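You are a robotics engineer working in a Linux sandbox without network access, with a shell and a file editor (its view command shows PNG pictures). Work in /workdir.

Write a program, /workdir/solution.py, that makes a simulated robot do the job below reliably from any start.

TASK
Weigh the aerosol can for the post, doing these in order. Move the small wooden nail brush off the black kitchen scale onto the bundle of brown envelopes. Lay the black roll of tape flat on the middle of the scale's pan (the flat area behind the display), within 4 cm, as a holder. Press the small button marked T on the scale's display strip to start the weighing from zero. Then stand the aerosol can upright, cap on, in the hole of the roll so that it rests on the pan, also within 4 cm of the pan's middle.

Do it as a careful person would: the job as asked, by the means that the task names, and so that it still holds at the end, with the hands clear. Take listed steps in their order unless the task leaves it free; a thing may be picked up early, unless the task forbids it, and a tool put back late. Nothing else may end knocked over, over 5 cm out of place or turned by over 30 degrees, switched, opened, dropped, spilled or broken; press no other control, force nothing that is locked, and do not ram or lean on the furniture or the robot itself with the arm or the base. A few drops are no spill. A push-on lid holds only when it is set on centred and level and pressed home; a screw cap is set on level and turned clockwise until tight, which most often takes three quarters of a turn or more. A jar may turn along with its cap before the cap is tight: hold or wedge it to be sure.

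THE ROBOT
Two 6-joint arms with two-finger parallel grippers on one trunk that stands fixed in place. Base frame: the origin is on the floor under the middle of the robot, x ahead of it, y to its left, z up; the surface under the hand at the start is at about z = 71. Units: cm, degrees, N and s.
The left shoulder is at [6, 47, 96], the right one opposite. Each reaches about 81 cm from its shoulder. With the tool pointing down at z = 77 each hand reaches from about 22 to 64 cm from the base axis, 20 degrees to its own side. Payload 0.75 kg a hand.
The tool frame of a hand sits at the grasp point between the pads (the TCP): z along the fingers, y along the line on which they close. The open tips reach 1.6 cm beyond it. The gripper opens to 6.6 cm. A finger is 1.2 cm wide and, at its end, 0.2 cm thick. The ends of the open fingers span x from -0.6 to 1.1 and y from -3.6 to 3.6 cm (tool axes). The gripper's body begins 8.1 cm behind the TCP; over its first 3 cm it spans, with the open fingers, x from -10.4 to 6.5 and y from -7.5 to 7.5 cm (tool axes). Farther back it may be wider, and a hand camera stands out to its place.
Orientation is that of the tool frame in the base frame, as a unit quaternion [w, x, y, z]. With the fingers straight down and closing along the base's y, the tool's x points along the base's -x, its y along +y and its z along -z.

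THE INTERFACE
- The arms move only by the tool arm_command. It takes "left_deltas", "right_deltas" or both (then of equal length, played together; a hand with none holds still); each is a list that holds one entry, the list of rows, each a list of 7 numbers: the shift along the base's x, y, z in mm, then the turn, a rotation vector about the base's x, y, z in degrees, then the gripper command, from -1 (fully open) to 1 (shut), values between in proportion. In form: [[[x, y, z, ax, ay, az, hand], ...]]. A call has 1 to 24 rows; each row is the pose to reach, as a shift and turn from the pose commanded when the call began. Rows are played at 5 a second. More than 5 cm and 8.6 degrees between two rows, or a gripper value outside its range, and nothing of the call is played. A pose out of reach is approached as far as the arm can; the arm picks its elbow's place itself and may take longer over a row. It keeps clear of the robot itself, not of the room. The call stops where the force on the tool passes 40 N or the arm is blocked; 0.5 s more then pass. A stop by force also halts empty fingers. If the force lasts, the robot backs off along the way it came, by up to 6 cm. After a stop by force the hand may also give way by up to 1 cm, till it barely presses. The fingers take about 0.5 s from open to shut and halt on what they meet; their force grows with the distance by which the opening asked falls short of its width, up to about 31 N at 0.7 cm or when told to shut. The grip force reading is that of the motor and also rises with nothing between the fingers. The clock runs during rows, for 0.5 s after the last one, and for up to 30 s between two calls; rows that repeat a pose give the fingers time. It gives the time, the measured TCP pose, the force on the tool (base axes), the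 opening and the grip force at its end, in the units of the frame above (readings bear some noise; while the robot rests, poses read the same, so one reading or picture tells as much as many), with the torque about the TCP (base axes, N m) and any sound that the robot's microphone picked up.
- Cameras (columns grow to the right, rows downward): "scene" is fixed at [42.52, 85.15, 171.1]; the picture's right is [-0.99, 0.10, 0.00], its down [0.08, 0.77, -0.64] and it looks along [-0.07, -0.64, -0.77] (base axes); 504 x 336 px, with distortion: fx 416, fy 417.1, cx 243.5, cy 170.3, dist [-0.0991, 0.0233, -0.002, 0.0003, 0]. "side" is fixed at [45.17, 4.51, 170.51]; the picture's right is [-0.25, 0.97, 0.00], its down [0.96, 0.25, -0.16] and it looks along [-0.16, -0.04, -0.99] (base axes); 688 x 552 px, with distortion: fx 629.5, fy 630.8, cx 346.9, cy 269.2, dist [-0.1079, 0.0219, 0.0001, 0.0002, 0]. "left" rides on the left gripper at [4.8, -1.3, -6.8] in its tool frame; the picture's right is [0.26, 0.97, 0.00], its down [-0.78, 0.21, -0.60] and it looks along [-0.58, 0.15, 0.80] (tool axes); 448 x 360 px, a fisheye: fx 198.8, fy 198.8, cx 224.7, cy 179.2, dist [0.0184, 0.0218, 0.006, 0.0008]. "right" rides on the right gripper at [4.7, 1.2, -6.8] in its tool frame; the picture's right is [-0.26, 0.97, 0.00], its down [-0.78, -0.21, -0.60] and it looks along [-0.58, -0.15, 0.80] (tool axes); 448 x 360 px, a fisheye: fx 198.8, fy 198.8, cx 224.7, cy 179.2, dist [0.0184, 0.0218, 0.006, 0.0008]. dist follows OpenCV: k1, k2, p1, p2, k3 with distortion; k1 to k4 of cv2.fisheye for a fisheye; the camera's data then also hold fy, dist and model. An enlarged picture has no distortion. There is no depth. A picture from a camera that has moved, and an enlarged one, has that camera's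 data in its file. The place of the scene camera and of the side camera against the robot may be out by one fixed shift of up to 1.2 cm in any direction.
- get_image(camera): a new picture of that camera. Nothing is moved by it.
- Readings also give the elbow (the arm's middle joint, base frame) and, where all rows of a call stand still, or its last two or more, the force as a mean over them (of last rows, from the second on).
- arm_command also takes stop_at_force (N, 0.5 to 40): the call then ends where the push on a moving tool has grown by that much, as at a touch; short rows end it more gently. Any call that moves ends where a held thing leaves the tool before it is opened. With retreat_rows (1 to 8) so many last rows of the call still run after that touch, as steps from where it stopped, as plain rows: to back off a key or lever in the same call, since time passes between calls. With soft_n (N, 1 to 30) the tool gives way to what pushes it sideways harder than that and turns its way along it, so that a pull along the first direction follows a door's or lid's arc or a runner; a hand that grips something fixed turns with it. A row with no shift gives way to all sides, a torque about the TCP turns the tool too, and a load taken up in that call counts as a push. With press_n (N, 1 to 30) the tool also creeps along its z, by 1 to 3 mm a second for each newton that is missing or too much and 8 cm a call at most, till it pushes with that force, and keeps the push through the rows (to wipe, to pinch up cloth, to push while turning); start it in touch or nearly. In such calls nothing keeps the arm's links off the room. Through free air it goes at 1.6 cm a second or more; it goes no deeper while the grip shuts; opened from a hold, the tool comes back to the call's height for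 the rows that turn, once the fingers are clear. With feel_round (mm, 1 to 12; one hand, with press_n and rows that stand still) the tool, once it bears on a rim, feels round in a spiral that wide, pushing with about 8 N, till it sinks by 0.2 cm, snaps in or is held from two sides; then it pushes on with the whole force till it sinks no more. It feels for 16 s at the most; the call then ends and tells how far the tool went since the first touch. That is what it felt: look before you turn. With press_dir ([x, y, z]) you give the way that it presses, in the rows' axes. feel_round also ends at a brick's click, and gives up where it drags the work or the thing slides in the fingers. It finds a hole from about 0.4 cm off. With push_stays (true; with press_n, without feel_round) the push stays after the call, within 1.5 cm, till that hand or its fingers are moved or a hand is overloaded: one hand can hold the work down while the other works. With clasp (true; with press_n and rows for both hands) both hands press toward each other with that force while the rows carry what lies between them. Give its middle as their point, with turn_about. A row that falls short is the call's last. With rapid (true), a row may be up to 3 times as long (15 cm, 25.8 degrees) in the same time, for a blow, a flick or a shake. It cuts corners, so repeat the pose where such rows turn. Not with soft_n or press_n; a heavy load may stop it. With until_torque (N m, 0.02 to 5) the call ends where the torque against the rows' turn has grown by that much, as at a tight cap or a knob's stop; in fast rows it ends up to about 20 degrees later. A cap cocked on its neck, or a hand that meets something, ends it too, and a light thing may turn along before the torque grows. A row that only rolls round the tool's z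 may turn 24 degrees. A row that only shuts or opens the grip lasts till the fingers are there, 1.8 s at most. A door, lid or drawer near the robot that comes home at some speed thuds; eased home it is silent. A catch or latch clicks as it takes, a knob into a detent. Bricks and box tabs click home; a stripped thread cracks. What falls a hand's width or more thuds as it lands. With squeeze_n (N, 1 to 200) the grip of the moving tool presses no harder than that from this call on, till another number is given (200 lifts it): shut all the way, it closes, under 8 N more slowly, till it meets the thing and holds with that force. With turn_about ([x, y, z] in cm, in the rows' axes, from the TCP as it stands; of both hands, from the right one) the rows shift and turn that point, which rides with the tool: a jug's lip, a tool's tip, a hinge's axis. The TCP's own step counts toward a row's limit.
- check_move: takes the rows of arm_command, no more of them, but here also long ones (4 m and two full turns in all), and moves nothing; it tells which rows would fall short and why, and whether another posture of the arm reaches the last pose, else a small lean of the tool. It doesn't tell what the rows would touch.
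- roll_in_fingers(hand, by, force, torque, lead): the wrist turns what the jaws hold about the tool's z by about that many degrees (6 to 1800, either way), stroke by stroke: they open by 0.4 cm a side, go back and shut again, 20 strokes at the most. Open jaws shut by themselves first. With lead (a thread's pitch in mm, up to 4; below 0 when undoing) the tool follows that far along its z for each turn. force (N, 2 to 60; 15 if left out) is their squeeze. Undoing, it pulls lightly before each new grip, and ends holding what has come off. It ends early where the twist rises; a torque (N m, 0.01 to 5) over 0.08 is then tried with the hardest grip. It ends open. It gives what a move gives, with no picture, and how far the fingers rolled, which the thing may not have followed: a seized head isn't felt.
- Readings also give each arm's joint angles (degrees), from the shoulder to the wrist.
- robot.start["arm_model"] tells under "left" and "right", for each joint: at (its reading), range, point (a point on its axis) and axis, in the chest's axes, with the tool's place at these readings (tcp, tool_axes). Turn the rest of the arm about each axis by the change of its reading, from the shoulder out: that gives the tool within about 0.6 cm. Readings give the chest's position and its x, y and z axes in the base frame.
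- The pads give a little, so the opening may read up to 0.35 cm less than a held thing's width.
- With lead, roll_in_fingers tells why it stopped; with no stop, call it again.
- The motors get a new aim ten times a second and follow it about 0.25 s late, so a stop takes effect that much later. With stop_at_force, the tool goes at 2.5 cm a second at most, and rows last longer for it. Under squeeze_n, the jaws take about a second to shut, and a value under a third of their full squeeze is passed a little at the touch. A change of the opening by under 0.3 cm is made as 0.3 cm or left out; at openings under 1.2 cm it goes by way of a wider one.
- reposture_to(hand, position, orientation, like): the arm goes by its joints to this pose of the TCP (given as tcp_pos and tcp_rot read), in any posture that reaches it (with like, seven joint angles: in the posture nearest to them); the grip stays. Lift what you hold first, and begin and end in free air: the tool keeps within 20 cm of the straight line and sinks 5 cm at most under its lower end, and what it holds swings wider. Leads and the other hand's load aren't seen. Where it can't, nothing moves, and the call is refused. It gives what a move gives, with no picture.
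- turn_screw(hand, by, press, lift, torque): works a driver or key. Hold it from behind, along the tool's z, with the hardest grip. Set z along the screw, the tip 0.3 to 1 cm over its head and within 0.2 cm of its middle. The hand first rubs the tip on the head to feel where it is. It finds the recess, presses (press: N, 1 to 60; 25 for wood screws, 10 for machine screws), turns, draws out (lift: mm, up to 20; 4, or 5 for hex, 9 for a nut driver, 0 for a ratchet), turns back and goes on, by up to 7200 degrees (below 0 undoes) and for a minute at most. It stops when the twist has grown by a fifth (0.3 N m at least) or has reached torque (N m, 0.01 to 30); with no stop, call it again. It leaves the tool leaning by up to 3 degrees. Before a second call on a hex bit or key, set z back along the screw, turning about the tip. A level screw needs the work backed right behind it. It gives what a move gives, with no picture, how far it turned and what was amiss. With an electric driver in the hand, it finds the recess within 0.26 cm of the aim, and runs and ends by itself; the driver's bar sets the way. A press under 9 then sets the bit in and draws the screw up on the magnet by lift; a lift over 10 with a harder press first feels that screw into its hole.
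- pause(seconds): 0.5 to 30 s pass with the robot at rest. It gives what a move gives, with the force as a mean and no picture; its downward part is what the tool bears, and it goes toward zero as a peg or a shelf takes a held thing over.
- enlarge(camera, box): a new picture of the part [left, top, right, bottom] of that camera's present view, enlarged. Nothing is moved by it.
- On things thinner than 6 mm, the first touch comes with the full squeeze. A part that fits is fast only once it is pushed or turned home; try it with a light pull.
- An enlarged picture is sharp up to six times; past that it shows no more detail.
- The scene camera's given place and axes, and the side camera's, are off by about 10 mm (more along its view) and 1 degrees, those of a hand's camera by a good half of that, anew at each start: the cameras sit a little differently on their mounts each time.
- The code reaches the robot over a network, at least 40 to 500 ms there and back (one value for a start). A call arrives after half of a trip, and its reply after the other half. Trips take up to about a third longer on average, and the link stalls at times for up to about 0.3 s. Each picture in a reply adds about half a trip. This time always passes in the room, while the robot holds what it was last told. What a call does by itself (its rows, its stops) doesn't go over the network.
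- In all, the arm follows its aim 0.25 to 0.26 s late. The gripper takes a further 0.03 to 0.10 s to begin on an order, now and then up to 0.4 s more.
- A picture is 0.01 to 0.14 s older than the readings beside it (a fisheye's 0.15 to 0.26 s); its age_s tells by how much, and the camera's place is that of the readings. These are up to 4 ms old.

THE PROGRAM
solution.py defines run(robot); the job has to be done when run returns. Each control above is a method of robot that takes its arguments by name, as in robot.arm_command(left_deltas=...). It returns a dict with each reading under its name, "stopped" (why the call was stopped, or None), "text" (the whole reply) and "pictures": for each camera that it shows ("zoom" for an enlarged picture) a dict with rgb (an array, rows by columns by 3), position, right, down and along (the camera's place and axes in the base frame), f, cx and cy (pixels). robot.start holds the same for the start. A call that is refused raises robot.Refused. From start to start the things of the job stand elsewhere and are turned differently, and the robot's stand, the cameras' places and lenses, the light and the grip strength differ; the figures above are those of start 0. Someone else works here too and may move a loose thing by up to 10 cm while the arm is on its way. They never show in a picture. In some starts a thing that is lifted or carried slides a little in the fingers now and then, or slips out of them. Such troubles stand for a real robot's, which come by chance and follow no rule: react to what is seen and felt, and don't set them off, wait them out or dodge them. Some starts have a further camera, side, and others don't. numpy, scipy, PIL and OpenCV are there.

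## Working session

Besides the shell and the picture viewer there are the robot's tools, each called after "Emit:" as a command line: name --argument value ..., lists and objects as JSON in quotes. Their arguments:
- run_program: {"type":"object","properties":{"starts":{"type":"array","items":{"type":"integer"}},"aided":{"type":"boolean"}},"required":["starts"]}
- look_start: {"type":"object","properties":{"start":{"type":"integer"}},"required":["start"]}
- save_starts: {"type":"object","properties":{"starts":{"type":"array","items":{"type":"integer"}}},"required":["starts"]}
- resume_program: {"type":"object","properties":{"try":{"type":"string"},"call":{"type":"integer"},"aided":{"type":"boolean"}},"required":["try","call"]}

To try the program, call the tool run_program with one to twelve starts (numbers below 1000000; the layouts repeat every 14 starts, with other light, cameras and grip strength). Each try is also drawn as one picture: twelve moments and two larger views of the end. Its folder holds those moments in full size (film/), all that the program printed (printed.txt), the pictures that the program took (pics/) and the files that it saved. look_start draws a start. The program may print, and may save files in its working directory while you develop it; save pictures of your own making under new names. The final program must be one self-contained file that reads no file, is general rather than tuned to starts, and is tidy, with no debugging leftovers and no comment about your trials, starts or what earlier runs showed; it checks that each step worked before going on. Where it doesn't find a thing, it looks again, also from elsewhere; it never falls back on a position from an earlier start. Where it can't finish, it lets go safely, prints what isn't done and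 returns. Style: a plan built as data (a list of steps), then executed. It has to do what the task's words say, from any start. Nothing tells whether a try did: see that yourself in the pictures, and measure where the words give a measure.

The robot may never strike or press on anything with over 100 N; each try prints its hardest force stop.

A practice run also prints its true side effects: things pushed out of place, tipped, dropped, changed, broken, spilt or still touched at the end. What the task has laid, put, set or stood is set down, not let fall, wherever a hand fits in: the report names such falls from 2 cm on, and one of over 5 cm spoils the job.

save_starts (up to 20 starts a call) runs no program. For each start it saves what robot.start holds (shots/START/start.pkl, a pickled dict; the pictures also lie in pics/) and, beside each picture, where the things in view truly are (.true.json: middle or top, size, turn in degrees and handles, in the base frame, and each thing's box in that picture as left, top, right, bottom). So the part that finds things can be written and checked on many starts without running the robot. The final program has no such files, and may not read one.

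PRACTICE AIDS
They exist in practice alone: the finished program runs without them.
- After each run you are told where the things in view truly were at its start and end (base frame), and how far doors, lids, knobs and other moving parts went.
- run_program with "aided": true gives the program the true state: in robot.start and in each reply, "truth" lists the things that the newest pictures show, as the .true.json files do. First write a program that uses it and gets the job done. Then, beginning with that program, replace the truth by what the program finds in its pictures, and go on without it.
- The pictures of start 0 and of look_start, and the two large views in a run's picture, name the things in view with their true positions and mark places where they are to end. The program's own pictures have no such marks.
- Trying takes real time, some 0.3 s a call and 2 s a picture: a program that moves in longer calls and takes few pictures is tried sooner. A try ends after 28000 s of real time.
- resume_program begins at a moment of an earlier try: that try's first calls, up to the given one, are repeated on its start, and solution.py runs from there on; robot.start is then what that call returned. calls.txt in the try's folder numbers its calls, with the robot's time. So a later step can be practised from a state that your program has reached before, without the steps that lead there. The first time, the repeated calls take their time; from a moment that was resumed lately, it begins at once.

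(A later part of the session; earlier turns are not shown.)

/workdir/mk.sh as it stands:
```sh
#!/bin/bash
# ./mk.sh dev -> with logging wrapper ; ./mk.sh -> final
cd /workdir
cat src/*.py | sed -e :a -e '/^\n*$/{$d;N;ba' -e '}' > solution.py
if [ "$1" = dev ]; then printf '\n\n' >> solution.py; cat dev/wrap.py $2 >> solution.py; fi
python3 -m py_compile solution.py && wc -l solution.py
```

```bash
cd /workdir && cat src/g_job.py
```

```text
# ---------------------------------------------------------------- the robot's skills

TIP = 1.6               # the fingers' ends beyond the grasp point
FINGER_BOX = [90, 70, 350, 250]
HIGH = TABLE + CAN_TOP + 5
SEARCH_SPOTS = [(x, y, TABLE) for y in (-22, 0, 22, -42, 42) for x in (36, 58)]

# onto, spot, tolerance: where a thing goes; stops: how far short of it the hand halts to look;
# widths: the openings that show it held; height: how far over the table it is carried;
# lifts: how far over its spot it halts on its way down.
Cargo = namedtuple("Cargo", "onto spot tolerance stops widths height lifts")
CARGO = {
    "brush": Cargo("bundle", (0, 0, BUNDLE_TOP), 3.5, (7.5, 4.0, 0), (2.6, 4.3), 4.8, (3.4, 1.2)),
    "tape": Cargo("scale", PAN, 2.0, (7.5, 4.0, 0), (1.3, 3.4), 5.2, (3.4, 1.2)),
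    "can": Cargo("tape", (0, 0, 0), 1.6, (9.5, 5.5, 2.8, 0), (5.0, 6.1), 9.6, (7.8, 5.9, 3.2, 1.2)),
}
LEEWAY = (0.4, 0.2, 0.4)        # how nearly the hand has to hit a pose, along its own axes


def grasps(name):
    """Tool poses in a thing's frame that grip it, and how much each is disliked."""
    if name == "brush":
        options = [(pose((0, 0, 2.6), attitude(heading, pitch) @ turn((tilt, 0, 0))), ((pitch - 90) / 30) ** 2)
                   for heading in (0, 180) for pitch in range(40, 141, 10) for tilt in (-12, 0, 12)]
    elif name == "tape":
        options = [(backed(pose(4.78 * level(angle) + 3.8 * UP, attitude(angle + side, pitch)), -0.6),
                    ((pitch - 90) / 22) ** 2)
                   for angle in range(0, 360, 15) for side in (-90, 90) for pitch in range(48, 91, 6)]
    else:
        options = [(pose((0, 0, 11.5), attitude(heading, pitch)), ((pitch - 16) / 10) ** 2)
                   for heading in range(0, 360, 6) for pitch in range(4, 29, 6)]
    return tuple(np.array(column) for column in zip(*options))


def upright(frame):
    """The frame turned the shortest way till its z points up."""
    return moved(frame, twist=unit(np.cross(frame[:3, 2], UP)) * between(frame[:3, 2], UP))


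def placings(spot, held):
    """Tool poses that stand a thing, held like this, on a spot, turned every way."""
    return np.array([flat_pose(*spot, yaw) for yaw in range(0, 360, 10)]) @ inverse(held)


def display_shows_zero(view, scale):
    """Whether the display holds just two signs, of which the first is a tall ring: 0 g."""
    xs, ys = np.meshgrid(np.arange(-2.7, 2.7, 0.03), np.arange(-1.0, 1.0, 0.03))
    patch = sample(view.rgb[:, :, 1], view.project(to_base(scale, np.stack([xs, ys, 0 * xs], -1) + DISPLAY)))
    patch = cv2.GaussianBlur(patch, (0, 0), 1.0)
    ink = (patch < np.percentile(patch, (3, 70)).mean()).astype(np.uint8)
    signs, holes = ([box for box in cv2.connectedComponentsWithStats(mask)[2][1:] if 40 < box[4] < mask.size / 2]
                    for mask in (ink, 1 - ink))
    return len(signs) == 2 and len(holes) == 2 and min(holes, key=lambda box: box[0])[3] * 0.03 > 0.6


class Job:
    """Each skill looks before it acts, and again afterwards."""

    def __init__(self, robot):
        self.robot, self.world = robot, World(robot.start)
        self.hands = {name: Hand(robot, self.world, name) for name in HANDS}
        self.lenses = {camera: View(picture) for camera, picture in robot.start["pictures"].items()}
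        self.fixed = [camera for camera in FIXED_CAMERAS if camera in self.lenses]
        self.calibrated = self.tared = self.inspected = False
        self.placed = set()     # the things that were set down, not let fall, where they are
        self.snags = 0          # how many troubles there were with the present grip

    # ---- seeing

    def take(self, camera, box=None):
        """A new picture, whole or of a part."""
        if box is None:
            view = View(self.robot.get_image(camera=camera)["pictures"][camera])
        else:
            view = View(self.robot.enlarge(camera=camera, box=box)["pictures"]["zoom"])
        view.pose = self.world.eye(camera, view)
        if camera in HANDS:
            mask_fingers(view, self.world.tool(camera), self.world.openings[camera])
        return view

    def box_round(self, camera, middle, radius):
        """The part of a camera's picture that shows a ball."""
        view = self.lenses[camera]
        view.pose = self.world.eye(camera, view)
        half = np.clip(radius * view.picture["f"] / np.linalg.norm(middle - view.pose[:3, 3]), 28, 160)
        pixel = np.clip(view.project(middle), half, np.array(view.rgb.shape[1::-1]) - half)
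        return [int(value) for value in (*(pixel - half), *(pixel + half))]

    def look(self, *cameras, at=None):
        """Bring the known things up to date; tell of each whether it is seen, missed or hidden."""
        verdicts = dict.fromkeys(SHAPES)
        for camera in cameras:
            close = at is not None and camera in self.fixed
            view = self.take(camera, self.box_round(camera, at, 17) if close else None)
            for name in filter(self.world.frames.__contains__, SHAPES):
                seen = self.world.observe(name, camera, view)
                if seen is not None and not verdicts[name]:
                    verdicts[name] = seen
        return verdicts

    def survey(self):
        """Make sure that all things are where they are believed to be."""
        for name, seen in self.look(*self.fixed).items():
            if name not in self.world.frames or (seen is False and name not in self.world.holders):
                self.find(name)

    def view_from(self, hand, points, distances=(17, 22, 28), lowest=TABLE):
        """Bring a hand's camera to where it sees these points; tell whether there is such a place."""
        eye, middle = self.world.mounts[hand.name][:3, 3], np.mean(points, 0)
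        options = [(distance, heading, pitch) for distance in distances
                   for heading in range(-180, 180, 15) for pitch in range(35, 96, 10)]
        tools = np.array([pose(middle, attitude(heading, pitch)) @ pose(-eye - distance * unit((-0.15, 0, 1)))
                          for distance, heading, pitch in options])
        postures, costs = hand.rate(tools, hand.balls(), margin=5.0)
        costs += [(distance - distances[0]) / 6 + excess(60 - pitch, 25) for distance, _, pitch in options]
        costs += np.abs(postures - hand.joints).max(1) / 100 + 3 * (postures[:, 4] * hand.joints[4] < 0)
        costs += 100 * (tools[:, 2, 3] < lowest)
        best = np.argsort(costs)[:60]
        hidden = [1 - self.world.in_sight(points, to_base(tools[i], eye), (hand.name,)).mean() for i in best]
        choice = best[np.argmin(costs[best] + 12 * np.array(hidden))]
        if costs[choice] < 100:
            hand.travel(postures[choice])
        return costs[choice] < 100

    def spot_from_above(self, name, spot):
        """Look for a thing round a spot with the nearer free hand."""
        free = [hand for hand in self.hands.values() if not hand.load]
        hand = min(free, key=lambda one: apart(self.world.shoulders[one.name], spot))
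        if len(free) == 2:
            self.hands[other_hand(hand.name)].park()
        hand.open_to(WIDE)
        if not self.view_from(hand, (spot[0], spot[1], TABLE + 5) + circle(7, 8)[0], (28, 34, 40), HIGH):
            return False
        return self.world.observe(name, hand.name, self.take(hand.name))

    def find(self, name):
        """Look for a thing where it was, then everywhere, with every camera."""
        def fixed_cameras_show_it():
            return any(self.world.observe(name, camera, self.take(camera)) for camera in self.fixed)

        if name in self.world.frames and fixed_cameras_show_it():
            return
        for hand in self.hands.values():
            if not hand.load:
                hand.park()
        if name in self.world.frames:
            if fixed_cameras_show_it() or self.spot_from_above(name, self.world.pose(name)[:3, 3]):
                return
            self.world.forget(name)
        if not fixed_cameras_show_it() and not any(self.spot_from_above(name, spot) for spot in SEARCH_SPOTS):
            raise Trouble(f"the {name} is nowhere to be seen")

    def verify(self, name):
        """Look at a thing from close by, and give up the belief in its place if it isn't there."""
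        place = self.world.pose(name)[:3, 3]
        if not self.spot_from_above(name, place):
            self.world.mirages[name].append(place)
            self.world.forget(name)
            raise Trouble(f"the {name} isn't where it seemed to be")

    # ---- getting ready

    def calibrate(self, hand):
        """Find where the hand's camera sits against its fingers."""
        views, openings = [], []
        for opening in (0, WIDE / 2, WIDE):
            hand.open_to(opening)
            views.append(self.take(hand.name, FINGER_BOX))
            views[-1].pose = self.world.mounts[hand.name]
            openings.append(hand.opening)
        self.world.mounts[hand.name] = moved(self.world.mounts[hand.name], mount_shift(views, openings))

    def prepare(self):
        if not self.calibrated:
            for hand in self.hands.values():
                inward = unit((self.world.shoulders[hand.name] - hand.tool[:3, 3]) * (1, 1, 0))
                hand.glide(moved(hand.tool, 4 * inward + UP * max(0, 104 - hand.tool[2, 3])), 3.0)
                hand.park()
                self.calibrate(hand)
            self.calibrated = True
        views = {camera: self.take(camera) for camera in self.fixed}
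        for name in SHAPES:
            for camera, view in views.items():
                self.world.observe(name, camera, view)
            if name not in self.world.frames:
                self.find(name)
        self.look(*HANDS)
        for name in SHAPES:
            if len(self.world.witnesses[name]) < 2 and name not in self.world.holders:
                self.verify(name)

    def ready(self):
        return self.calibrated and all(name in self.world.frames for name in SHAPES)

    # ---- reaching

    def close_in(self, name, options, dislike, stops, opening):
        """Bring a hand to the best of some tool poses in a thing's frame, by stops at which it looks."""
        for misses in range(6):
            self.survey()
            tools, choices = self.world.pose(name) @ options, []
            for hand in self.hands.values():
                postures, costs = hand.rate(backed(tools, stops[0]))
                final, final_costs = hand.rate(tools, ignore=(name,), margin=2.0)
                costs = costs / 3 + final_costs + 100 * (costs > 100) + 100 * (postures[:, 4] * final[:, 4] < 0)
                costs += dislike(hand, costs < 100, final[:, 4]) + np.abs(postures - hand.joints).max(1) / 150
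                choices.append((costs.min(), hand, postures[costs.argmin()], options[costs.argmin()]))
            cost, hand, posture, option = min(choices, key=lambda choice: choice[0])
            if cost > 100:
                self.verify(name)
                raise OutOfReach(f"no hand reaches the {name}")
            self.hands[other_hand(hand.name)].park()
            hand.open_to(opening)
            hand.travel(posture)
            if self.follow_in(hand, name, option, stops):
                return hand, option
            if misses % 2:
                self.world.reset(hand.name, ARM_DOUBT)
        self.verify(name)
        raise Trouble(f"the {name} is lost from sight on the way to it")

    def follow_in(self, hand, name, option, stops):
        """Approach a thing stop by stop; back off and tell False if it has moved or can't be seen."""
        for index, back in enumerate(stops):
            planned = self.world.pose(name) @ option
            if index:
                hand.settle(backed(planned, back), LEEWAY)
            else:
                self.look(*self.fixed)
            seen = self.look(hand.name)[name]
            shift, twist = change(planned, self.world.pose(name) @ option)
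            if seen is False or np.linalg.norm(shift) > 2.5 or np.linalg.norm(twist) > 12 or not (seen or index):
                if index:
                    hand.glide(backed(hand.tool, stops[0] - back))
                if not seen:
                    self.find(name)
                return False
            hand.settle(backed(self.world.pose(name) @ option, back), np.multiply(LEEWAY, 1.5 if index else 5))
        return True

    # ---- carrying

    def goal(self, name):
        return to_base(self.world.pose(CARGO[name].onto), CARGO[name].spot)

    def rise(self, name):
        """The way straight up from where a thing is to the height at which it is carried."""
        return UP * max(0, TABLE + CARGO[name].height - self.world.pose(name)[2, 3])

    def pick(self, name, spot):
        """Take a thing with a grip that also suits the spot to which it is to go."""
        options, awkward = grasps(name)

        def dislike(hand, feasible, bends):
            """How awkward each grip is in itself, when lifted, and at its best on the spot."""
            slant = np.degrees(np.arcsin(np.abs((self.world.pose(name) @ options)[:, 2, 1])))
            feasible = feasible & (slant < 20)
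            costs, grips, bends = awkward + excess(slant, 5) + 100, options[feasible], bends[feasible]
            if len(grips):
                lifted = hand.rate(moved(self.world.pose(name), self.rise(name)) @ grips, ignore=(name,), bends=bends)
                tools = np.concatenate([placings(spot, inverse(grip)) for grip in grips])
                onward = hand.rate(tools, ignore=(name, CARGO[name].onto), margin=2.0,
                                   bends=np.repeat(bends, len(tools) // len(grips)))
                costs[feasible] += lifted[1] / 2 + onward[1].reshape(len(grips), -1).min(1) - 100
            return costs

        hand, _ = self.close_in(name, options, dislike, CARGO[name].stops, WIDE)
        self.placed.discard(name)
        self.snags = 0
        self.world.put(name, self.world.pose(name), six(0.4, 4), hand.name)
        hand.open_to(0)
        self.check_grip(hand)
        hand.glide(moved(hand.tool, self.rise(name)), 1.0)
        self.check_grip(hand)
        return hand

    def holds(self, hand):
        low, high = CARGO[hand.load].widths
        return low < hand.opening < high

    def check_grip(self, hand):
        if not self.holds(hand):
            raise Trouble(f"the {hand.load} isn't held")

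    def aim(self, hand, place):
        """The tool pose that has the held thing upright with its foot at a place; and that foot in the tool."""
        thing = self.world.pose(hand.load)
        held = inverse(hand.tool) @ thing
        return pose(place, upright(thing)[:3, :3]) @ inverse(held), held[:3, 3]

    def landing(self, hand, spot):
        """How awkward it is at best to stand the held thing on a spot, and the posture over the spot for that."""
        name = hand.load
        tools, ignore = placings(spot, inverse(hand.tool) @ self.world.pose(name)), (CARGO[name].onto,)
        postures, costs = hand.rate(pose(CARGO[name].lifts[0] * UP) @ tools, PALM_BALLS, ignore, 2.0, hand.joints[4])
        final, final_costs = hand.rate(tools, PALM_BALLS, ignore, 2.0, hand.joints[4])
        costs += final_costs + np.abs(postures - hand.joints).max(1) / 60 + 100 * (postures[:, 4] * final[:, 4] < 0)
        return costs.min(), postures[costs.argmin()]

    def carry(self, hand, spot):
        """Bring the held thing over a spot."""
        cost, posture = self.landing(hand, spot)
        if cost > 100:
            raise Trouble(f"the {hand.name} hand doesn't reach the place for the {hand.load}")
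        self.hands[other_hand(hand.name)].park()
        hand.travel(posture)
        self.check_grip(hand)

    def set_down(self, hand, spot_now):
        """Lower the held thing, stop by stop, onto a spot that is kept in view, and let go."""
        name, watcher, spot = hand.load, self.hands[other_hand(hand.name)], spot_now()
        cameras, tolerance = [hand.name], CARGO[name].tolerance / 5
        self.carry(hand, spot)
        if name == "can":
            cameras += self.fixed
            if self.view_from(watcher, spot + circle(5, 8)[0] + UP * 7):
                cameras.append(watcher.name)
        for index, lift in enumerate(CARGO[name].lifts):
            for attempt in range(4):
                if index or attempt:
                    target, foot = self.aim(hand, spot_now() + lift * UP)
                    hand.glide(target, 1.0)
                    if self.world.pose(name)[2, 3] > spot_now()[2] + lift + 1.2:
                        raise Trouble(f"something is in the way of the {name}")
                    hand.settle(target, (0.4, tolerance, tolerance), foot)
                self.look(*(camera for camera in cameras if camera in HANDS or not index + attempt), at=spot + UP * 12)
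                self.check_grip(hand)
                if apart(spot_now(), spot) > 2.5:
                    raise Trouble(f"the place for the {name} has moved")
                if apart(self.world.pose(name)[:3, 3], spot_now()) < (1.5 * tolerance if index else 1.0):
                    break
        hand.glide(self.aim(hand, spot_now() - 0.3 * UP)[0], 0.5)
        self.placed.add(name)
        self.release(hand)
        if not self.look(*cameras, at=spot + UP * 12)[name]:
            self.find(name)

    def release(self, hand):
        name = hand.load
        self.world.lay(name, self.world.pose(name), 1.0)
        hand.open_to(WIDE)
        hand.glide(backed(hand.tool, CARGO[name].stops[0]), 1.5)

    def bare_spots(self, name, near):
        """The places on the table that are nearest to a point and have room for a thing, with how poor each is."""
        spots = np.array([(x, y, TABLE) for x in range(28, int(self.world.far_edge()) - 12, 3)
                          for y in range(-39, 40, 3)])
        room = np.min([beside(spots, frame, body) for frame, body in self.world.bodies((name,))], 0)
        costs = np.linalg.norm((spots - near)[:, :2], axis=1) + 10 * excess(SHAPES[name].body[0] + 6 - room, 1)
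        return [(spots[i], costs[i]) for i in np.argsort(costs)[:40]]

    def put_aside(self, hand):
        """Set the held thing down on a bare part of the table in easy reach; failing that, right under the hand."""
        near = 0.9 * self.world.pose(hand.load)[:3, 3] + 0.1 * self.world.shoulders[hand.name]
        spot, _ = min(self.bare_spots(hand.load, near), key=lambda one: one[1] + 2 * self.landing(hand, one[0])[0])
        if self.snags < 5 and self.landing(hand, spot)[0] < 100:
            self.set_down(hand, lambda: spot)
            return
        for _ in range(3):
            gap = self.world.clearance(hand.name, hand.joints, hand.balls(), (hand.load,))[0]
            hand.glide(moved(hand.tool, -UP * max(gap, 0)), 0.5)
        self.release(hand)

    def shift(self, name, near):
        """Move a thing to a bare part of the table."""
        spot, _ = self.bare_spots(name, near)[0]
        self.set_down(self.pick(name, spot), lambda: spot)

    def fetch(self, name):
        """Get a thing into a hand that reaches its goal, if need be by way of the other hand."""
        if name in self.world.holders:
            return self.hands[self.world.holders[name]]
        try:
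            return self.pick(name, self.goal(name))
        except OutOfReach:
            self.shift(name, 0.4 * self.goal(name))     # close before the robot, where both hands reach
            return self.pick(name, self.goal(name))

    def free_hands(self, keep=None):
        for hand in self.hands.values():
            if hand.load not in (None, keep):
                self.put_aside(hand)

    def grip_suits(self, hand):
        """Whether the fingers are still well below the can's cap, and can bring their load to its goal."""
        height = to_local(self.world.pose(hand.load), hand.tool[:3, 3])[2]
        return height < CAP_FOOT - 1.2 and self.snags < 2 and self.landing(hand, self.goal(hand.load))[0] < 100

    def move(self, name):
        self.free_hands(keep=name)
        self.inspected = False
        self.tared &= name != "tape"
        hand = self.fetch(name)
        self.survey()
        self.look(hand.name)
        if not self.grip_suits(hand):
            self.put_aside(hand)
            raise Trouble(f"the {name} needs a new grip")
        self.set_down(hand, lambda: self.goal(name))

    def rests(self, name):
        """Whether a thing was set down, and last seen standing on its spot."""
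        if name not in self.placed or not {name, CARGO[name].onto} <= set(self.world.frames):
            return False
        frame, goal = self.world.pose(name), self.goal(name)
        return (apart(frame[:3, 3], goal) < CARGO[name].tolerance and abs(frame[2, 3] - goal[2]) < 1.0
                and between(frame[:3, 2], UP) < 8)

    def shelve_can(self):
        self.free_hands()
        self.tared = self.inspected = False
        self.shift("can", self.world.pose("can")[:3, 3] * (0.85, 1, 1))

    def can_waits(self):
        """Whether the can is upright, and off the scale unless that is ready for it."""
        if "can" in self.world.holders or not self.ready():
            return self.ready()
        can = self.world.pose("can")
        off = beside(can[:3, 3], self.world.pose("scale"), SHAPES["scale"].body) > 0
        return not toppled(can) and (off or self.tared and self.rests("tape"))

    # ---- the scale

    def tare(self):
        self.free_hands()
        self.inspected = False
        options = [(heading, pitch) for heading in range(0, 360, 10) for pitch in range(60, 91, 6)]
        tools = np.array([backed(pose(BUTTON, attitude(*option)), TIP) for option in options])
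        awkward = np.array([excess(90 - pitch, 15) for _, pitch in options])
        hand, option = self.close_in("scale", tools, lambda *_: awkward, (7.5, 3.0, 1.2), 0)
        for _ in range(4):      # each push that is held up adds to the force
            hand.glide(pose(-0.6 * UP) @ self.world.pose("scale") @ option, 0.5)
            if "click" in hand.heard:
                break
        hand.glide(backed(self.world.pose("scale") @ option, 8.0))
        hand.open_to(WIDE)
        self.view_from(hand, to_base(self.world.pose("scale"), border(3.2, 1.4, 0, 2)[0] + DISPLAY + 0.3 * UP))
        self.look(hand.name)
        view = self.take(hand.name, self.box_round(hand.name, to_base(self.world.pose("scale"), DISPLAY), 6))
        self.tared = display_shows_zero(view, self.world.pose("scale"))

    def is_tared(self):
        return self.tared

    # ---- ending

    def withdraw(self):
        self.free_hands()
        for hand in self.hands.values():
            hand.park()

    def has_withdrawn(self):
        return all(hand.parked() and not hand.load for hand in self.hands.values())

    def inspect(self):
        self.withdraw()
        self.survey()
        self.inspected = True

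    def is_inspected(self):
        return self.inspected

    def recover(self):
        """After a trouble: open a hand that has lost its load, and get both hands into free air."""
        self.world.read(self.robot.pause(seconds=2))
        for hand in self.hands.values():
            name = hand.load
            if name and self.holds(hand):
                self.snags += 1
                self.look(*self.fixed, hand.name)
                hand.glide(moved(hand.tool, self.rise(name)), 1.0)
            elif name:
                self.release(hand)
                self.find(name)
            elif self.world.clearance(hand.name, hand.joints, hand.balls())[0] < 1.5:
                hand.glide(backed(hand.tool, 7.5), 1.5)


# ---------------------------------------------------------------- the plan

Step = namedtuple("Step", "words act check about")
PLAN = [
    Step("find the things", Job.prepare, Job.ready, ()),
    Step("have the can upright, and off the scale till its turn", Job.shelve_can, Job.can_waits, ()),
    Step("move the nail brush onto the envelopes", Job.move, Job.rests, ("brush",)),
    Step("lay the roll of tape on the middle of the pan", Job.move, Job.rests, ("tape",)),
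    Step("press T to weigh from zero", Job.tare, Job.is_tared, ()),
    Step("stand the can in the roll", Job.move, Job.rests, ("can",)),
    Step("take the hands away and look it all over", Job.inspect, Job.is_inspected, ()),
]
RETREAT = [Step("set down what is held and take the hands away", Job.withdraw, Job.has_withdrawn, ())]
TRIES = 8


def open_steps(job, plan):
    return [step for step in plan if not step.check(job, *step.about)]


def attempt(job, act, *about):
    """Do one thing; after a trouble, get back into a safe state."""
    for action, arguments in ((act, about), (Job.recover, ()), (Job.recover, ())):
        try:
            return action(job, *arguments)
        except (Trouble, job.robot.Refused) as trouble:
            print("Trouble:", trouble)


def execute(job, plan):
    """Work on the first step whose check fails, till none is left or one has used up its tries."""
    tries = dict.fromkeys(plan, TRIES)
    while open_steps(job, plan) and tries[open_steps(job, plan)[0]]:
        step = open_steps(job, plan)[0]
        tries[step] -= 1
        attempt(job, step.act, *step.about)


def run(robot):
    job = Job(robot)
    execute(job, PLAN)
    execute(job, RETREAT)
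    for step in open_steps(job, PLAN + RETREAT):
        print("Not done:", step.words)
```

```bash
cd /workdir && ./mk.sh dev && cat dev/wrap.py dev/noside.py dev/f_relay.py
```

```text
1644 solution.py
# ======== development wrapper (never part of the final program)
import pickle, time, traceback, os
np.set_printoptions(precision=2, suppress=True, linewidth=200)
_NAMES = {'scale':'kitchen scale','bundle':'bundle of envelopes','brush':'nail brush','tape':'duct tape','can':'air freshener can'}
_MOVES=[]
_LOG, _PICS, _CALLS, _S = [], [], [], {'t':0,'truth':{},'fresh':set()}
def _say(*a): _LOG.append('%6.1f '%_S['t']+' '.join(str(x) for x in a))
class _Proxy:
    def __init__(s, r): s._r = r; s._note(r.start)
    def _note(s, r):
        _S['t'] = r.get('t', _S['t'])
        if r.get('truth'):
            _S['truth'].update({t['name']: t for t in r['truth']}); _S['fresh']={t['name'] for t in r['truth']}
    def __getattr__(s, n):
        f = getattr(s._r, n)
        if n in ('start','Refused'): return f
        def g(**kw):
            try: r = f(**kw)
            except s._r.Refused as e:
                _CALLS.append((n,kw,{'refused':str(e)})); _say('REFUSED', n, e); raise
            s._note(r); _CALLS.append((n, kw, {k: v for k, v in r.items() if k not in ('pictures','scene','side','left','right','zoom')}))
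            if r.get('stopped'): _say('#%d'%len(_CALLS),'STOP', r['stopped'][:150])
            for l in r['text'].split('\n'):
                if l.startswith('heard'): _say('SOUND', l[:150])
            return r
        return g
def _wrap(cls, name, before=None, after=None):
    f = getattr(cls, name)
    def g(self, *a, **k):
        if before: before(self, *a, **k)
        r = f(self, *a, **k)
        if after: after(self, r, *a, **k)
        return r
    setattr(cls, name, g)
def _terr(w, name):
    t = _S['truth'].get(_NAMES[name])
    if not t or name not in w.frames or _NAMES[name] not in _S['fresh']: return ''
    h = {'can':19.5}.get(name, SHAPES[name].body[2])
    return f"err {to_base(w.pose(name),(0,0,h/2))-t['centre']} tilt {between(w.pose(name)[:3,2],UP):.0f}/{t['tilt']}"
def _took(job, v, cam, box=None):
    _PICS.append(dict(cam=cam, box=box, pic=v.picture, call=len(_CALLS), t=_S['t'], world=pickle.dumps(job.world.__dict__), marks={}, truth=dict(_S['truth']))); v.index=len(_PICS)-1
def _sighted(w, r, name, cam, v):
    v.last = r
def _observed(w, r, name, cam, v):
    S = getattr(v,'last',[]); v.last=[]; i=getattr(v,'index',-1)
    if i>=0 and S: _PICS[i]['marks'][name]=(r,S[0].pixels,S[0].support/SHAPES[name].plain,S[0].seen)
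    if r is not None or S: _say(f'  p{i} {cam} {name} {r}', ' '.join(f'{s.support/SHAPES[name].plain:.2f}/{s.seen:.2f}' for s in S[:1]), (w.pose(name)[:3,3] if name in w.frames else ''), _terr(w,name))
def _followed(h, r, postures, *a, **k):
    goal=np.asarray(postures)[-1]; arm=h.world.arm(h.name); c=_CALLS[-1][2]
    _say(f'#{len(_CALLS)} {h.name} at',h.tool[:3,3],'miss',h.tool[:3,3]-arm.tool(goal)[:3,3],'dq',(h.joints-goal).round(1),'sl',np.sign(h.slack).astype(int),'q',h.joints.round().astype(int),'F',c.get(h.name+'_contact_force'),'op',h.opening)
    _MOVES.append((h.name,goal,h.joints,h.slack,len(_CALLS),h.load))
_wrap(Job,'take',after=_took); _wrap(World,'sightings',after=_sighted); _wrap(World,'observe',after=_observed); _wrap(Hand,'follow',after=_followed)
_wrap(World,'put',before=lambda w,n,f,d,holder=None:_say('   put',n,f[:3,3],holder or ''))
_wrap(Hand,'open_to',after=lambda h,r,o:_say(f'#{len(_CALLS)} {h.name} grip',o,h.opening,_CALLS[-1][2].get(h.name+'_finger_force')))
_wrap(Job,'calibrate',after=lambda j,r,h:_say('mount',h.name,j.world.mounts[h.name][:3,3]))
for _n in ('pick','set_down','find','view_from','close_in','recover','put_aside','release','survey','spot_from_above','verify'):
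    if hasattr(Job,_n): _wrap(Job,_n,before=lambda j,*a,_n=_n,**k:_say('==',_n,*[x if isinstance(x,str) else x.name for x in a if isinstance(x,(str,Hand))]))
_wrap(Hand,'flip_wrist',after=lambda h,r,p:_say('flip',h.name,h.joints))
_at=attempt
def attempt(job,act,*about):
    _say('====',act.__name__,*about); return _at(job,act,*about)
_dz=display_shows_zero
def display_shows_zero(v,s):
    r=_dz(v,s); _say('DISPLAY',r,'p%d'%v.index); return r
_ti=Trouble.__init__
def _tinit(s,*a): _ti(s,*a); _say('TROUBLE',*a)
Trouble.__init__=_tinit
_run = run
def run(robot):
    t0=time.process_time()
    try: _run(_Proxy(robot))
    except Exception: _say(traceback.format_exc()); print(traceback.format_exc()[-200:])
    finally:
        open('log.txt','w').write('\n'.join(_LOG)+'\n'); pickle.dump(_PICS,open('pics.pkl','wb')); pickle.dump(_CALLS,open('calls.pkl','wb')); pickle.dump(_MOVES,open('moves.pkl','wb'))
        pickle.dump({k:v for k,v in robot.start.items()},open('start.pkl','wb'))
        print(f"t {_S['t']} cpu {time.process_time()-t0:.0f} calls {len(_CALLS)} pics {len(_PICS)} troubles {sum('TROUBLE' in l for l in _LOG)}")
_ji0 = Job.__init__
def _ji(self, robot):
    _ji0(self, robot); self.fixed=['scene']
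Job.__init__=_ji
_p0=Job.pick; _N={'n':0}
def _pick(job,name,spot):
    _N['n']+=1
    if _N['n']==1: raise OutOfReach('test fault')
    if _N['n']>2: return _p0(job,name,spot)
    L=job.hands['left']; L.rate=lambda *a,**k:(lambda r:(r[0],r[1]+200))(Hand.rate(L,*a,**k))
    try: return _p0(job,name,spot)
    finally: del L.rate
Job.pick=_pick
```

Emit:
run_program --starts '[116]'

```text
start 116: the program ran to its end; ended at 192 s after 129 calls; force stops 0; side effects: none; picture: runs/037_start116/film.png
truly, at the start (base frame, cm): nail brush middle [38.8, 10.2, 74.5], turned 14.0 degrees; bundle of envelopes middle [48.3, 31.0, 71.7], turned -159.0 degrees; duct tape middle [33.6, -15.2, 73.4], turned 30.0 degrees; kitchen scale pan top [43.8, 5.0, 72.8], turned -90.0 degrees; kitchen scale tare button middle [33.4, -0.5, 72.9], slid to -0.0 (shut 0.0, open 0.2); air freshener can middle [56.4, -16.1, 80.7], turned 44.0 degrees; lid middle [56.4, -16.1, 90.0], turned 44.0 degrees; kitchen scale middle [42.0, 5.0, 71.9], turned -90.0 degrees
truly, at the end (base frame, cm): nail brush middle [48.4, 31.0, 74.1], turned 20.0 degrees; bundle of envelopes middle [48.3, 31.0, 71.7], turned -159.0 degrees; duct tape middle [43.9, 4.6, 75.2], turned -37.0 degrees; kitchen scale pan top [43.8, 5.0, 72.8], turned -90.0 degrees; kitchen scale tare button middle [33.4, -0.5, 72.9], slid to -0.0 (shut 0.0, open 0.2); air freshener can middle [44.0, 4.9, 82.5], turned 67.0 degrees; lid middle [44.0, 4.9, 91.8], turned 67.0 degrees
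truly, parts that move: kitchen scale tare button slides from 0 (shut) to 2 (open) mm: -0 at the start, -0 to 0.9 on the way, -0 at the end; shoe box lid turns from 0 (shut) to 165 (open) degrees: -0 at the start, -0 to -0 on the way, -0 at the end; front short carton flap turns from 0 (shut) to 160 (open) degrees: -0 at the start, -0 to -0 on the way, -0 at the end; left long carton flap turns from 0 (shut) to 160 (open) degrees: 0 at the start, 0 to 0 on the way, 0 at the end; right long carton flap turns from 0 (shut) to 160 (open) degrees: 0 at the start, 0 to 0 on the way, 0 at the end
t 190.6 cpu 26 calls 129 pics 72 troubles 0
```

```bash
cd /workdir && cat src/f_hand.py && grep -n "verify\|TROUBLE\|SOUND" runs/037_start116/log.txt
```

```text
# ---------------------------------------------------------------- moving one hand

PLAY = np.array([0.1, 0.45, 0.3, 0.05, 0.08, 0.05])     # how far a joint's aim leads it against friction
PLAY_PER_CM = np.array([0, 0.017, 0, 0, 0, 0])          # and how much more for each cm that the wrist is held out
SAG_PER_CM = np.array([0, 0.02, 0.04, 0, 0, 0])         # how far the joints give way for each such cm
MARGIN = 3.0                                            # the gap to keep from things on the way
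FLIP = 30.0                                             # how awkward it is to bend a laden wrist the other way
SLIDE = np.array([0.1, 0.1, 0.2, 1.0, 1.0, 1.0])        # how far a held thing may shift in one move


class Trouble(Exception):
    """A step did not go as planned."""


class OutOfReach(Trouble):
    """No hand can take a thing and bring it to its place."""


def dense(postures, step):
    """Postures along straight lines in joint space."""
    legs = [np.linspace(a, b, 2 + int(np.abs(b - a).max() / step))[1:] for a, b in zip(postures, postures[1:])]
    return np.vstack([postures[0], *legs])


def change(start, end):
    """The shift and the turn from one pose to another."""
    return end[:3, 3] - start[:3, 3], turn_of(end[:3, :3] @ start[:3, :3].T)


def backed(tools, distance):
    """Tool poses drawn back along the fingers."""
    return tools @ pose((0, 0, -distance))


class Hand:
    """One arm.  Poses are where the tool truly is, as far as the world knows."""

    def __init__(self, robot, world, name):
        self.robot, self.world, self.name = robot, world, name
        self.slack, self.grip, self.heard = np.zeros(6), -1.0, ""

    @property
    def joints(self):
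        return self.world.joints[self.name]

    @property
    def tool(self):
        return self.world.tool(self.name)

    @property
    def opening(self):
        return self.world.openings[self.name]

    @property
    def load(self):
        return next((thing for thing, holder in self.world.holders.items() if holder == self.name), None)

    def command(self, rows):
        rows = [[*map(float, row), self.grip] for row in rows]
        reply = self.robot.arm_command(**{self.name + "_deltas": [rows]})
        self.world.read(reply)
        self.heard = reply.get("heard") or ""
        if reply["stopped"]:
            self.slack = np.zeros(6)
            raise Trouble(f"the {self.name} hand was {reply['stopped']}")

    def open_to(self, opening):
        if self.grip != 1 - 2 * opening / WIDE:
            self.grip = 1 - 2 * opening / WIDE
            self.command(np.zeros((2, 6)))

    def follow(self, postures, pace):
        """Go through postures at pace (cm a row), easing in and out."""
        path, arm = dense([self.joints, *postures], 0.5), Arm(self.world.shoulders[self.name])
        aims = []
        for posture, step, wrist in zip(path, np.diff(path, axis=0, prepend=path[:1]), arm.links(path)[2]):
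            reach = apart(wrist, arm.shoulder)
            play = PLAY + PLAY_PER_CM * reach
            self.slack = np.clip(self.slack + 20 * step, -play, play)
            aims.append(posture + self.slack - SAG_PER_CM * (reach - 50))
        aims = dense(aims, 0.5)
        tools = arm.links(aims)[0]
        swing = Rotation.from_matrix(tools[1:, :3, :3] @ tools[:-1, :3, :3].transpose(0, 2, 1)).magnitude()
        effort = np.cumsum(np.r_[0, np.max([np.linalg.norm(np.diff(tools[:, :3, 3], axis=0), axis=1) / pace,
                                            np.degrees(swing) / 6.5, np.abs(np.diff(aims, axis=0)).max(1) / 9], 0)])
        marks = np.cumsum([0, 0.4] + [1] * int(effort[-1]) + [0.5, 0.25, 0.1, 0])
        tools = arm.links(np.column_stack([np.interp(marks / marks[-1] * effort[-1], effort, column)
                                           for column in aims.T]))[0]
        for first in range(0, len(tools) - 1, 24):
            self.command([np.concatenate(change(tools[first], tool)) * six(10, 1) for tool in tools[first + 1:][:24]])
            if self.load:
                self.world.loosen(self.load, SLIDE)

    def glide(self, target, pace=2.0):
        """Go straight to a pose."""
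        start = self.tool
        shift, twist = change(start, target)
        shares = np.linspace(0, 1, 2 + int(np.linalg.norm(shift) / 2 + np.linalg.norm(twist) / 5))[1:]
        line = [moved(start, share * shift, share * twist) for share in shares]
        arm = self.world.arm(self.name)
        postures = arm.solve(line, np.sign(self.joints[4]))
        if arm.span(postures).max() > max(STRETCH - 0.9, arm.span(self.joints)[0]):
            raise Trouble(f"the {self.name} arm would be overstretched there")
        if np.abs(np.diff(np.vstack([self.joints, postures]), axis=0)).max() > 60:
            raise Trouble(f"the {self.name} wrist can't follow a straight line there")
        self.follow(postures, pace)

    def settle(self, target, leeway, point=(0, 0, 0)):
        """Go straight to a pose, and on till a point of the tool is within leeway (along the tool's axes)."""
        for share in (1.0, 0.85, 0.6, 0.6):
            if (np.abs(to_local(target, to_base(self.tool, point)) - point) < leeway).all():
                return
            self.glide(moved(self.tool, *(share * part for part in change(self.tool, target))))

    def balls(self):
        parts = [PALM_BALLS, finger_balls(self.opening)]
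        if self.load:
            held = inverse(self.tool) @ self.world.pose(self.load)
            parts.append(np.column_stack([to_base(held, BALLS[self.load][:, :3]), BALLS[self.load][:, 3]]))
        return np.vstack(parts)

    def rate(self, tools, balls=PALM_BALLS, ignore=(), margin=MARGIN, bends=0):
        """The better posture for each of these tool poses, and how awkward or cramped it is.

        bends: the signs of the wrist pitch that the postures had better keep.
        The other arm counts only if it holds something, as it can be parked otherwise.
        """
        arm = self.world.arm(self.name)
        postures = np.array([arm.solve(tools, bend) for bend in (1, -1)])
        costs = np.array([arm.strain(joints) + FLIP * (joints[:, 4] * bends < 0) for joints in postures])
        postures, costs = postures[costs.argmin(0), np.arange(costs.shape[1])], costs.min(0)
        fair = costs < 100
        if fair.any():
            idle = set(HANDS) - set(self.world.holders.values())
            gaps = self.world.clearance(self.name, postures[fair], balls, (self.load, *idle, *ignore))
            costs[fair] += excess(margin - gaps, margin / 2.5) + 100 * (gaps < 0)
        return postures, costs

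    def home(self, bend):
        """A posture high up at the side, out of the way."""
        side = 1 if self.name == "left" else -1
        posture = self.world.arm(self.name).solve(pose((27, 41 * side, 104), attitude(-16 * side, 75)), 1)[0]
        return posture if bend > 0 else np.r_[posture[:4], -25, posture[5]]

    def parked(self):
        return np.abs(self.joints - self.home(self.joints[4])).max() < 10

    def park(self):
        if not self.parked():
            self.travel(self.home(self.joints[4]))

    def detours(self, goal):
        """Ways to a posture: direct, or lifted by more and more and bowed toward the shoulder."""
        arm, ends, bend = self.world.arm(self.name), np.array([self.joints, goal]), np.sign(goal[4])
        tools = arm.links(ends)[0]
        yield ends
        for rise in (0, 1, 3, 5, 8, 12, 17, 23, 30):
            heights = np.maximum(tools[:, 2, 3], tools[:, 2, 3].min() + rise)
            raised = [moved(tool, UP * (z - tool[2, 3])) for tool, z in zip(tools, heights)]
            (first, last), (shift, twist) = arm.solve(raised, bend), change(*raised)
            yield np.array([ends[0], first, last, goal])
            middle = arm.tool((first + last) / 2)
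            inward = unit((arm.shoulder - middle[:3, 3]) * (1, 1, 0))
            for pull in (-8, 0, 8, 15):
                via = moved(middle, pull * inward + UP * (heights.mean() - middle[2, 3]))
                yield np.array([ends[0], first, arm.solve(via, bend)[0], last, goal])
                if self.load:
                    bow = [moved(raised[0], share * shift + math.sin(math.pi * share) * pull * inward, share * twist)
                           for share in np.linspace(0, 1, 7)]
                    yield np.array([ends[0], *arm.solve(bow, bend), goal])

    def rate_way(self, way, balls):
        """How long, cramped or awkward a way is, and by how much it keeps the least gap that it has to."""
        arm, path = self.world.arm(self.name), dense(way, 2.5)
        tools = arm.links(path)[0]
        gone = np.cumsum(np.r_[0, np.linalg.norm(np.diff(tools[:, :3, 3], axis=0), axis=1)])
        gaps = self.world.clearance(self.name, path, balls, (self.load,))
        wanted = np.minimum(gaps[0] + 0.4 * gone, gaps[-1] + 0.4 * (gone[-1] - gone))
        wanted = np.minimum(wanted, 0.7 * MARGIN if self.load else MARGIN)
        barred = (way < JOINT_RANGE[0]).any() or (way > JOINT_RANGE[1]).any() or (np.abs(way[1:-1, 4]) < 9).any()
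        cost = gone[-1] + 0.1 * np.abs(np.diff(way, axis=0)).max(1).sum() + excess(wanted - gaps, 0.15).max()
        cost += excess(arm.span(path) - 54, 0.6).max() + 1000 * barred
        if self.load:       # a load is best carried low and level
            things = tools @ inverse(self.tool) @ self.world.pose(self.load)
            cost += 2 * things[:, 2, 3].max() + 200 * (1 - things[:, 2, 2]).max()
        return cost, (gaps - np.minimum(wanted, 0.5)).min()

    def travel(self, goal):
        """Go to a posture by the best way that keeps clear of everything."""
        if self.joints[4] * goal[4] < 0:
            self.park()
            self.flip_wrist(self.home(goal[4]))
        balls = self.balls()
        _, room, way = min(((*self.rate_way(way, balls), way) for way in self.detours(goal)), key=lambda one: one[0])
        if room < -0.5:
            raise Trouble(f"the {self.name} hand has no clear way")
        self.follow(way[1:], 2.5 if self.load else 3.5)

    def flip_wrist(self, posture):
        """Go by the joints to a posture whose wrist is bent the other way."""
        tool = Arm(self.world.shoulders[self.name]).tool(posture)
        reply = self.robot.reposture_to(
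            hand=self.name, position=tool[:3, 3].tolist(),
            orientation=np.roll(Rotation.from_matrix(tool[:3, :3]).as_quat(), 1).tolist(),
            like=np.insert(posture * JOINT_SIGNS[self.name], 2, 0).tolist())
        self.world.read(reply)
        self.slack = np.zeros(6)
        if reply["stopped"] or self.joints[4] * posture[4] < 0:
            raise Trouble(f"the {self.name} arm didn't change its posture")


201: 111.7 SOUND heard: click
```

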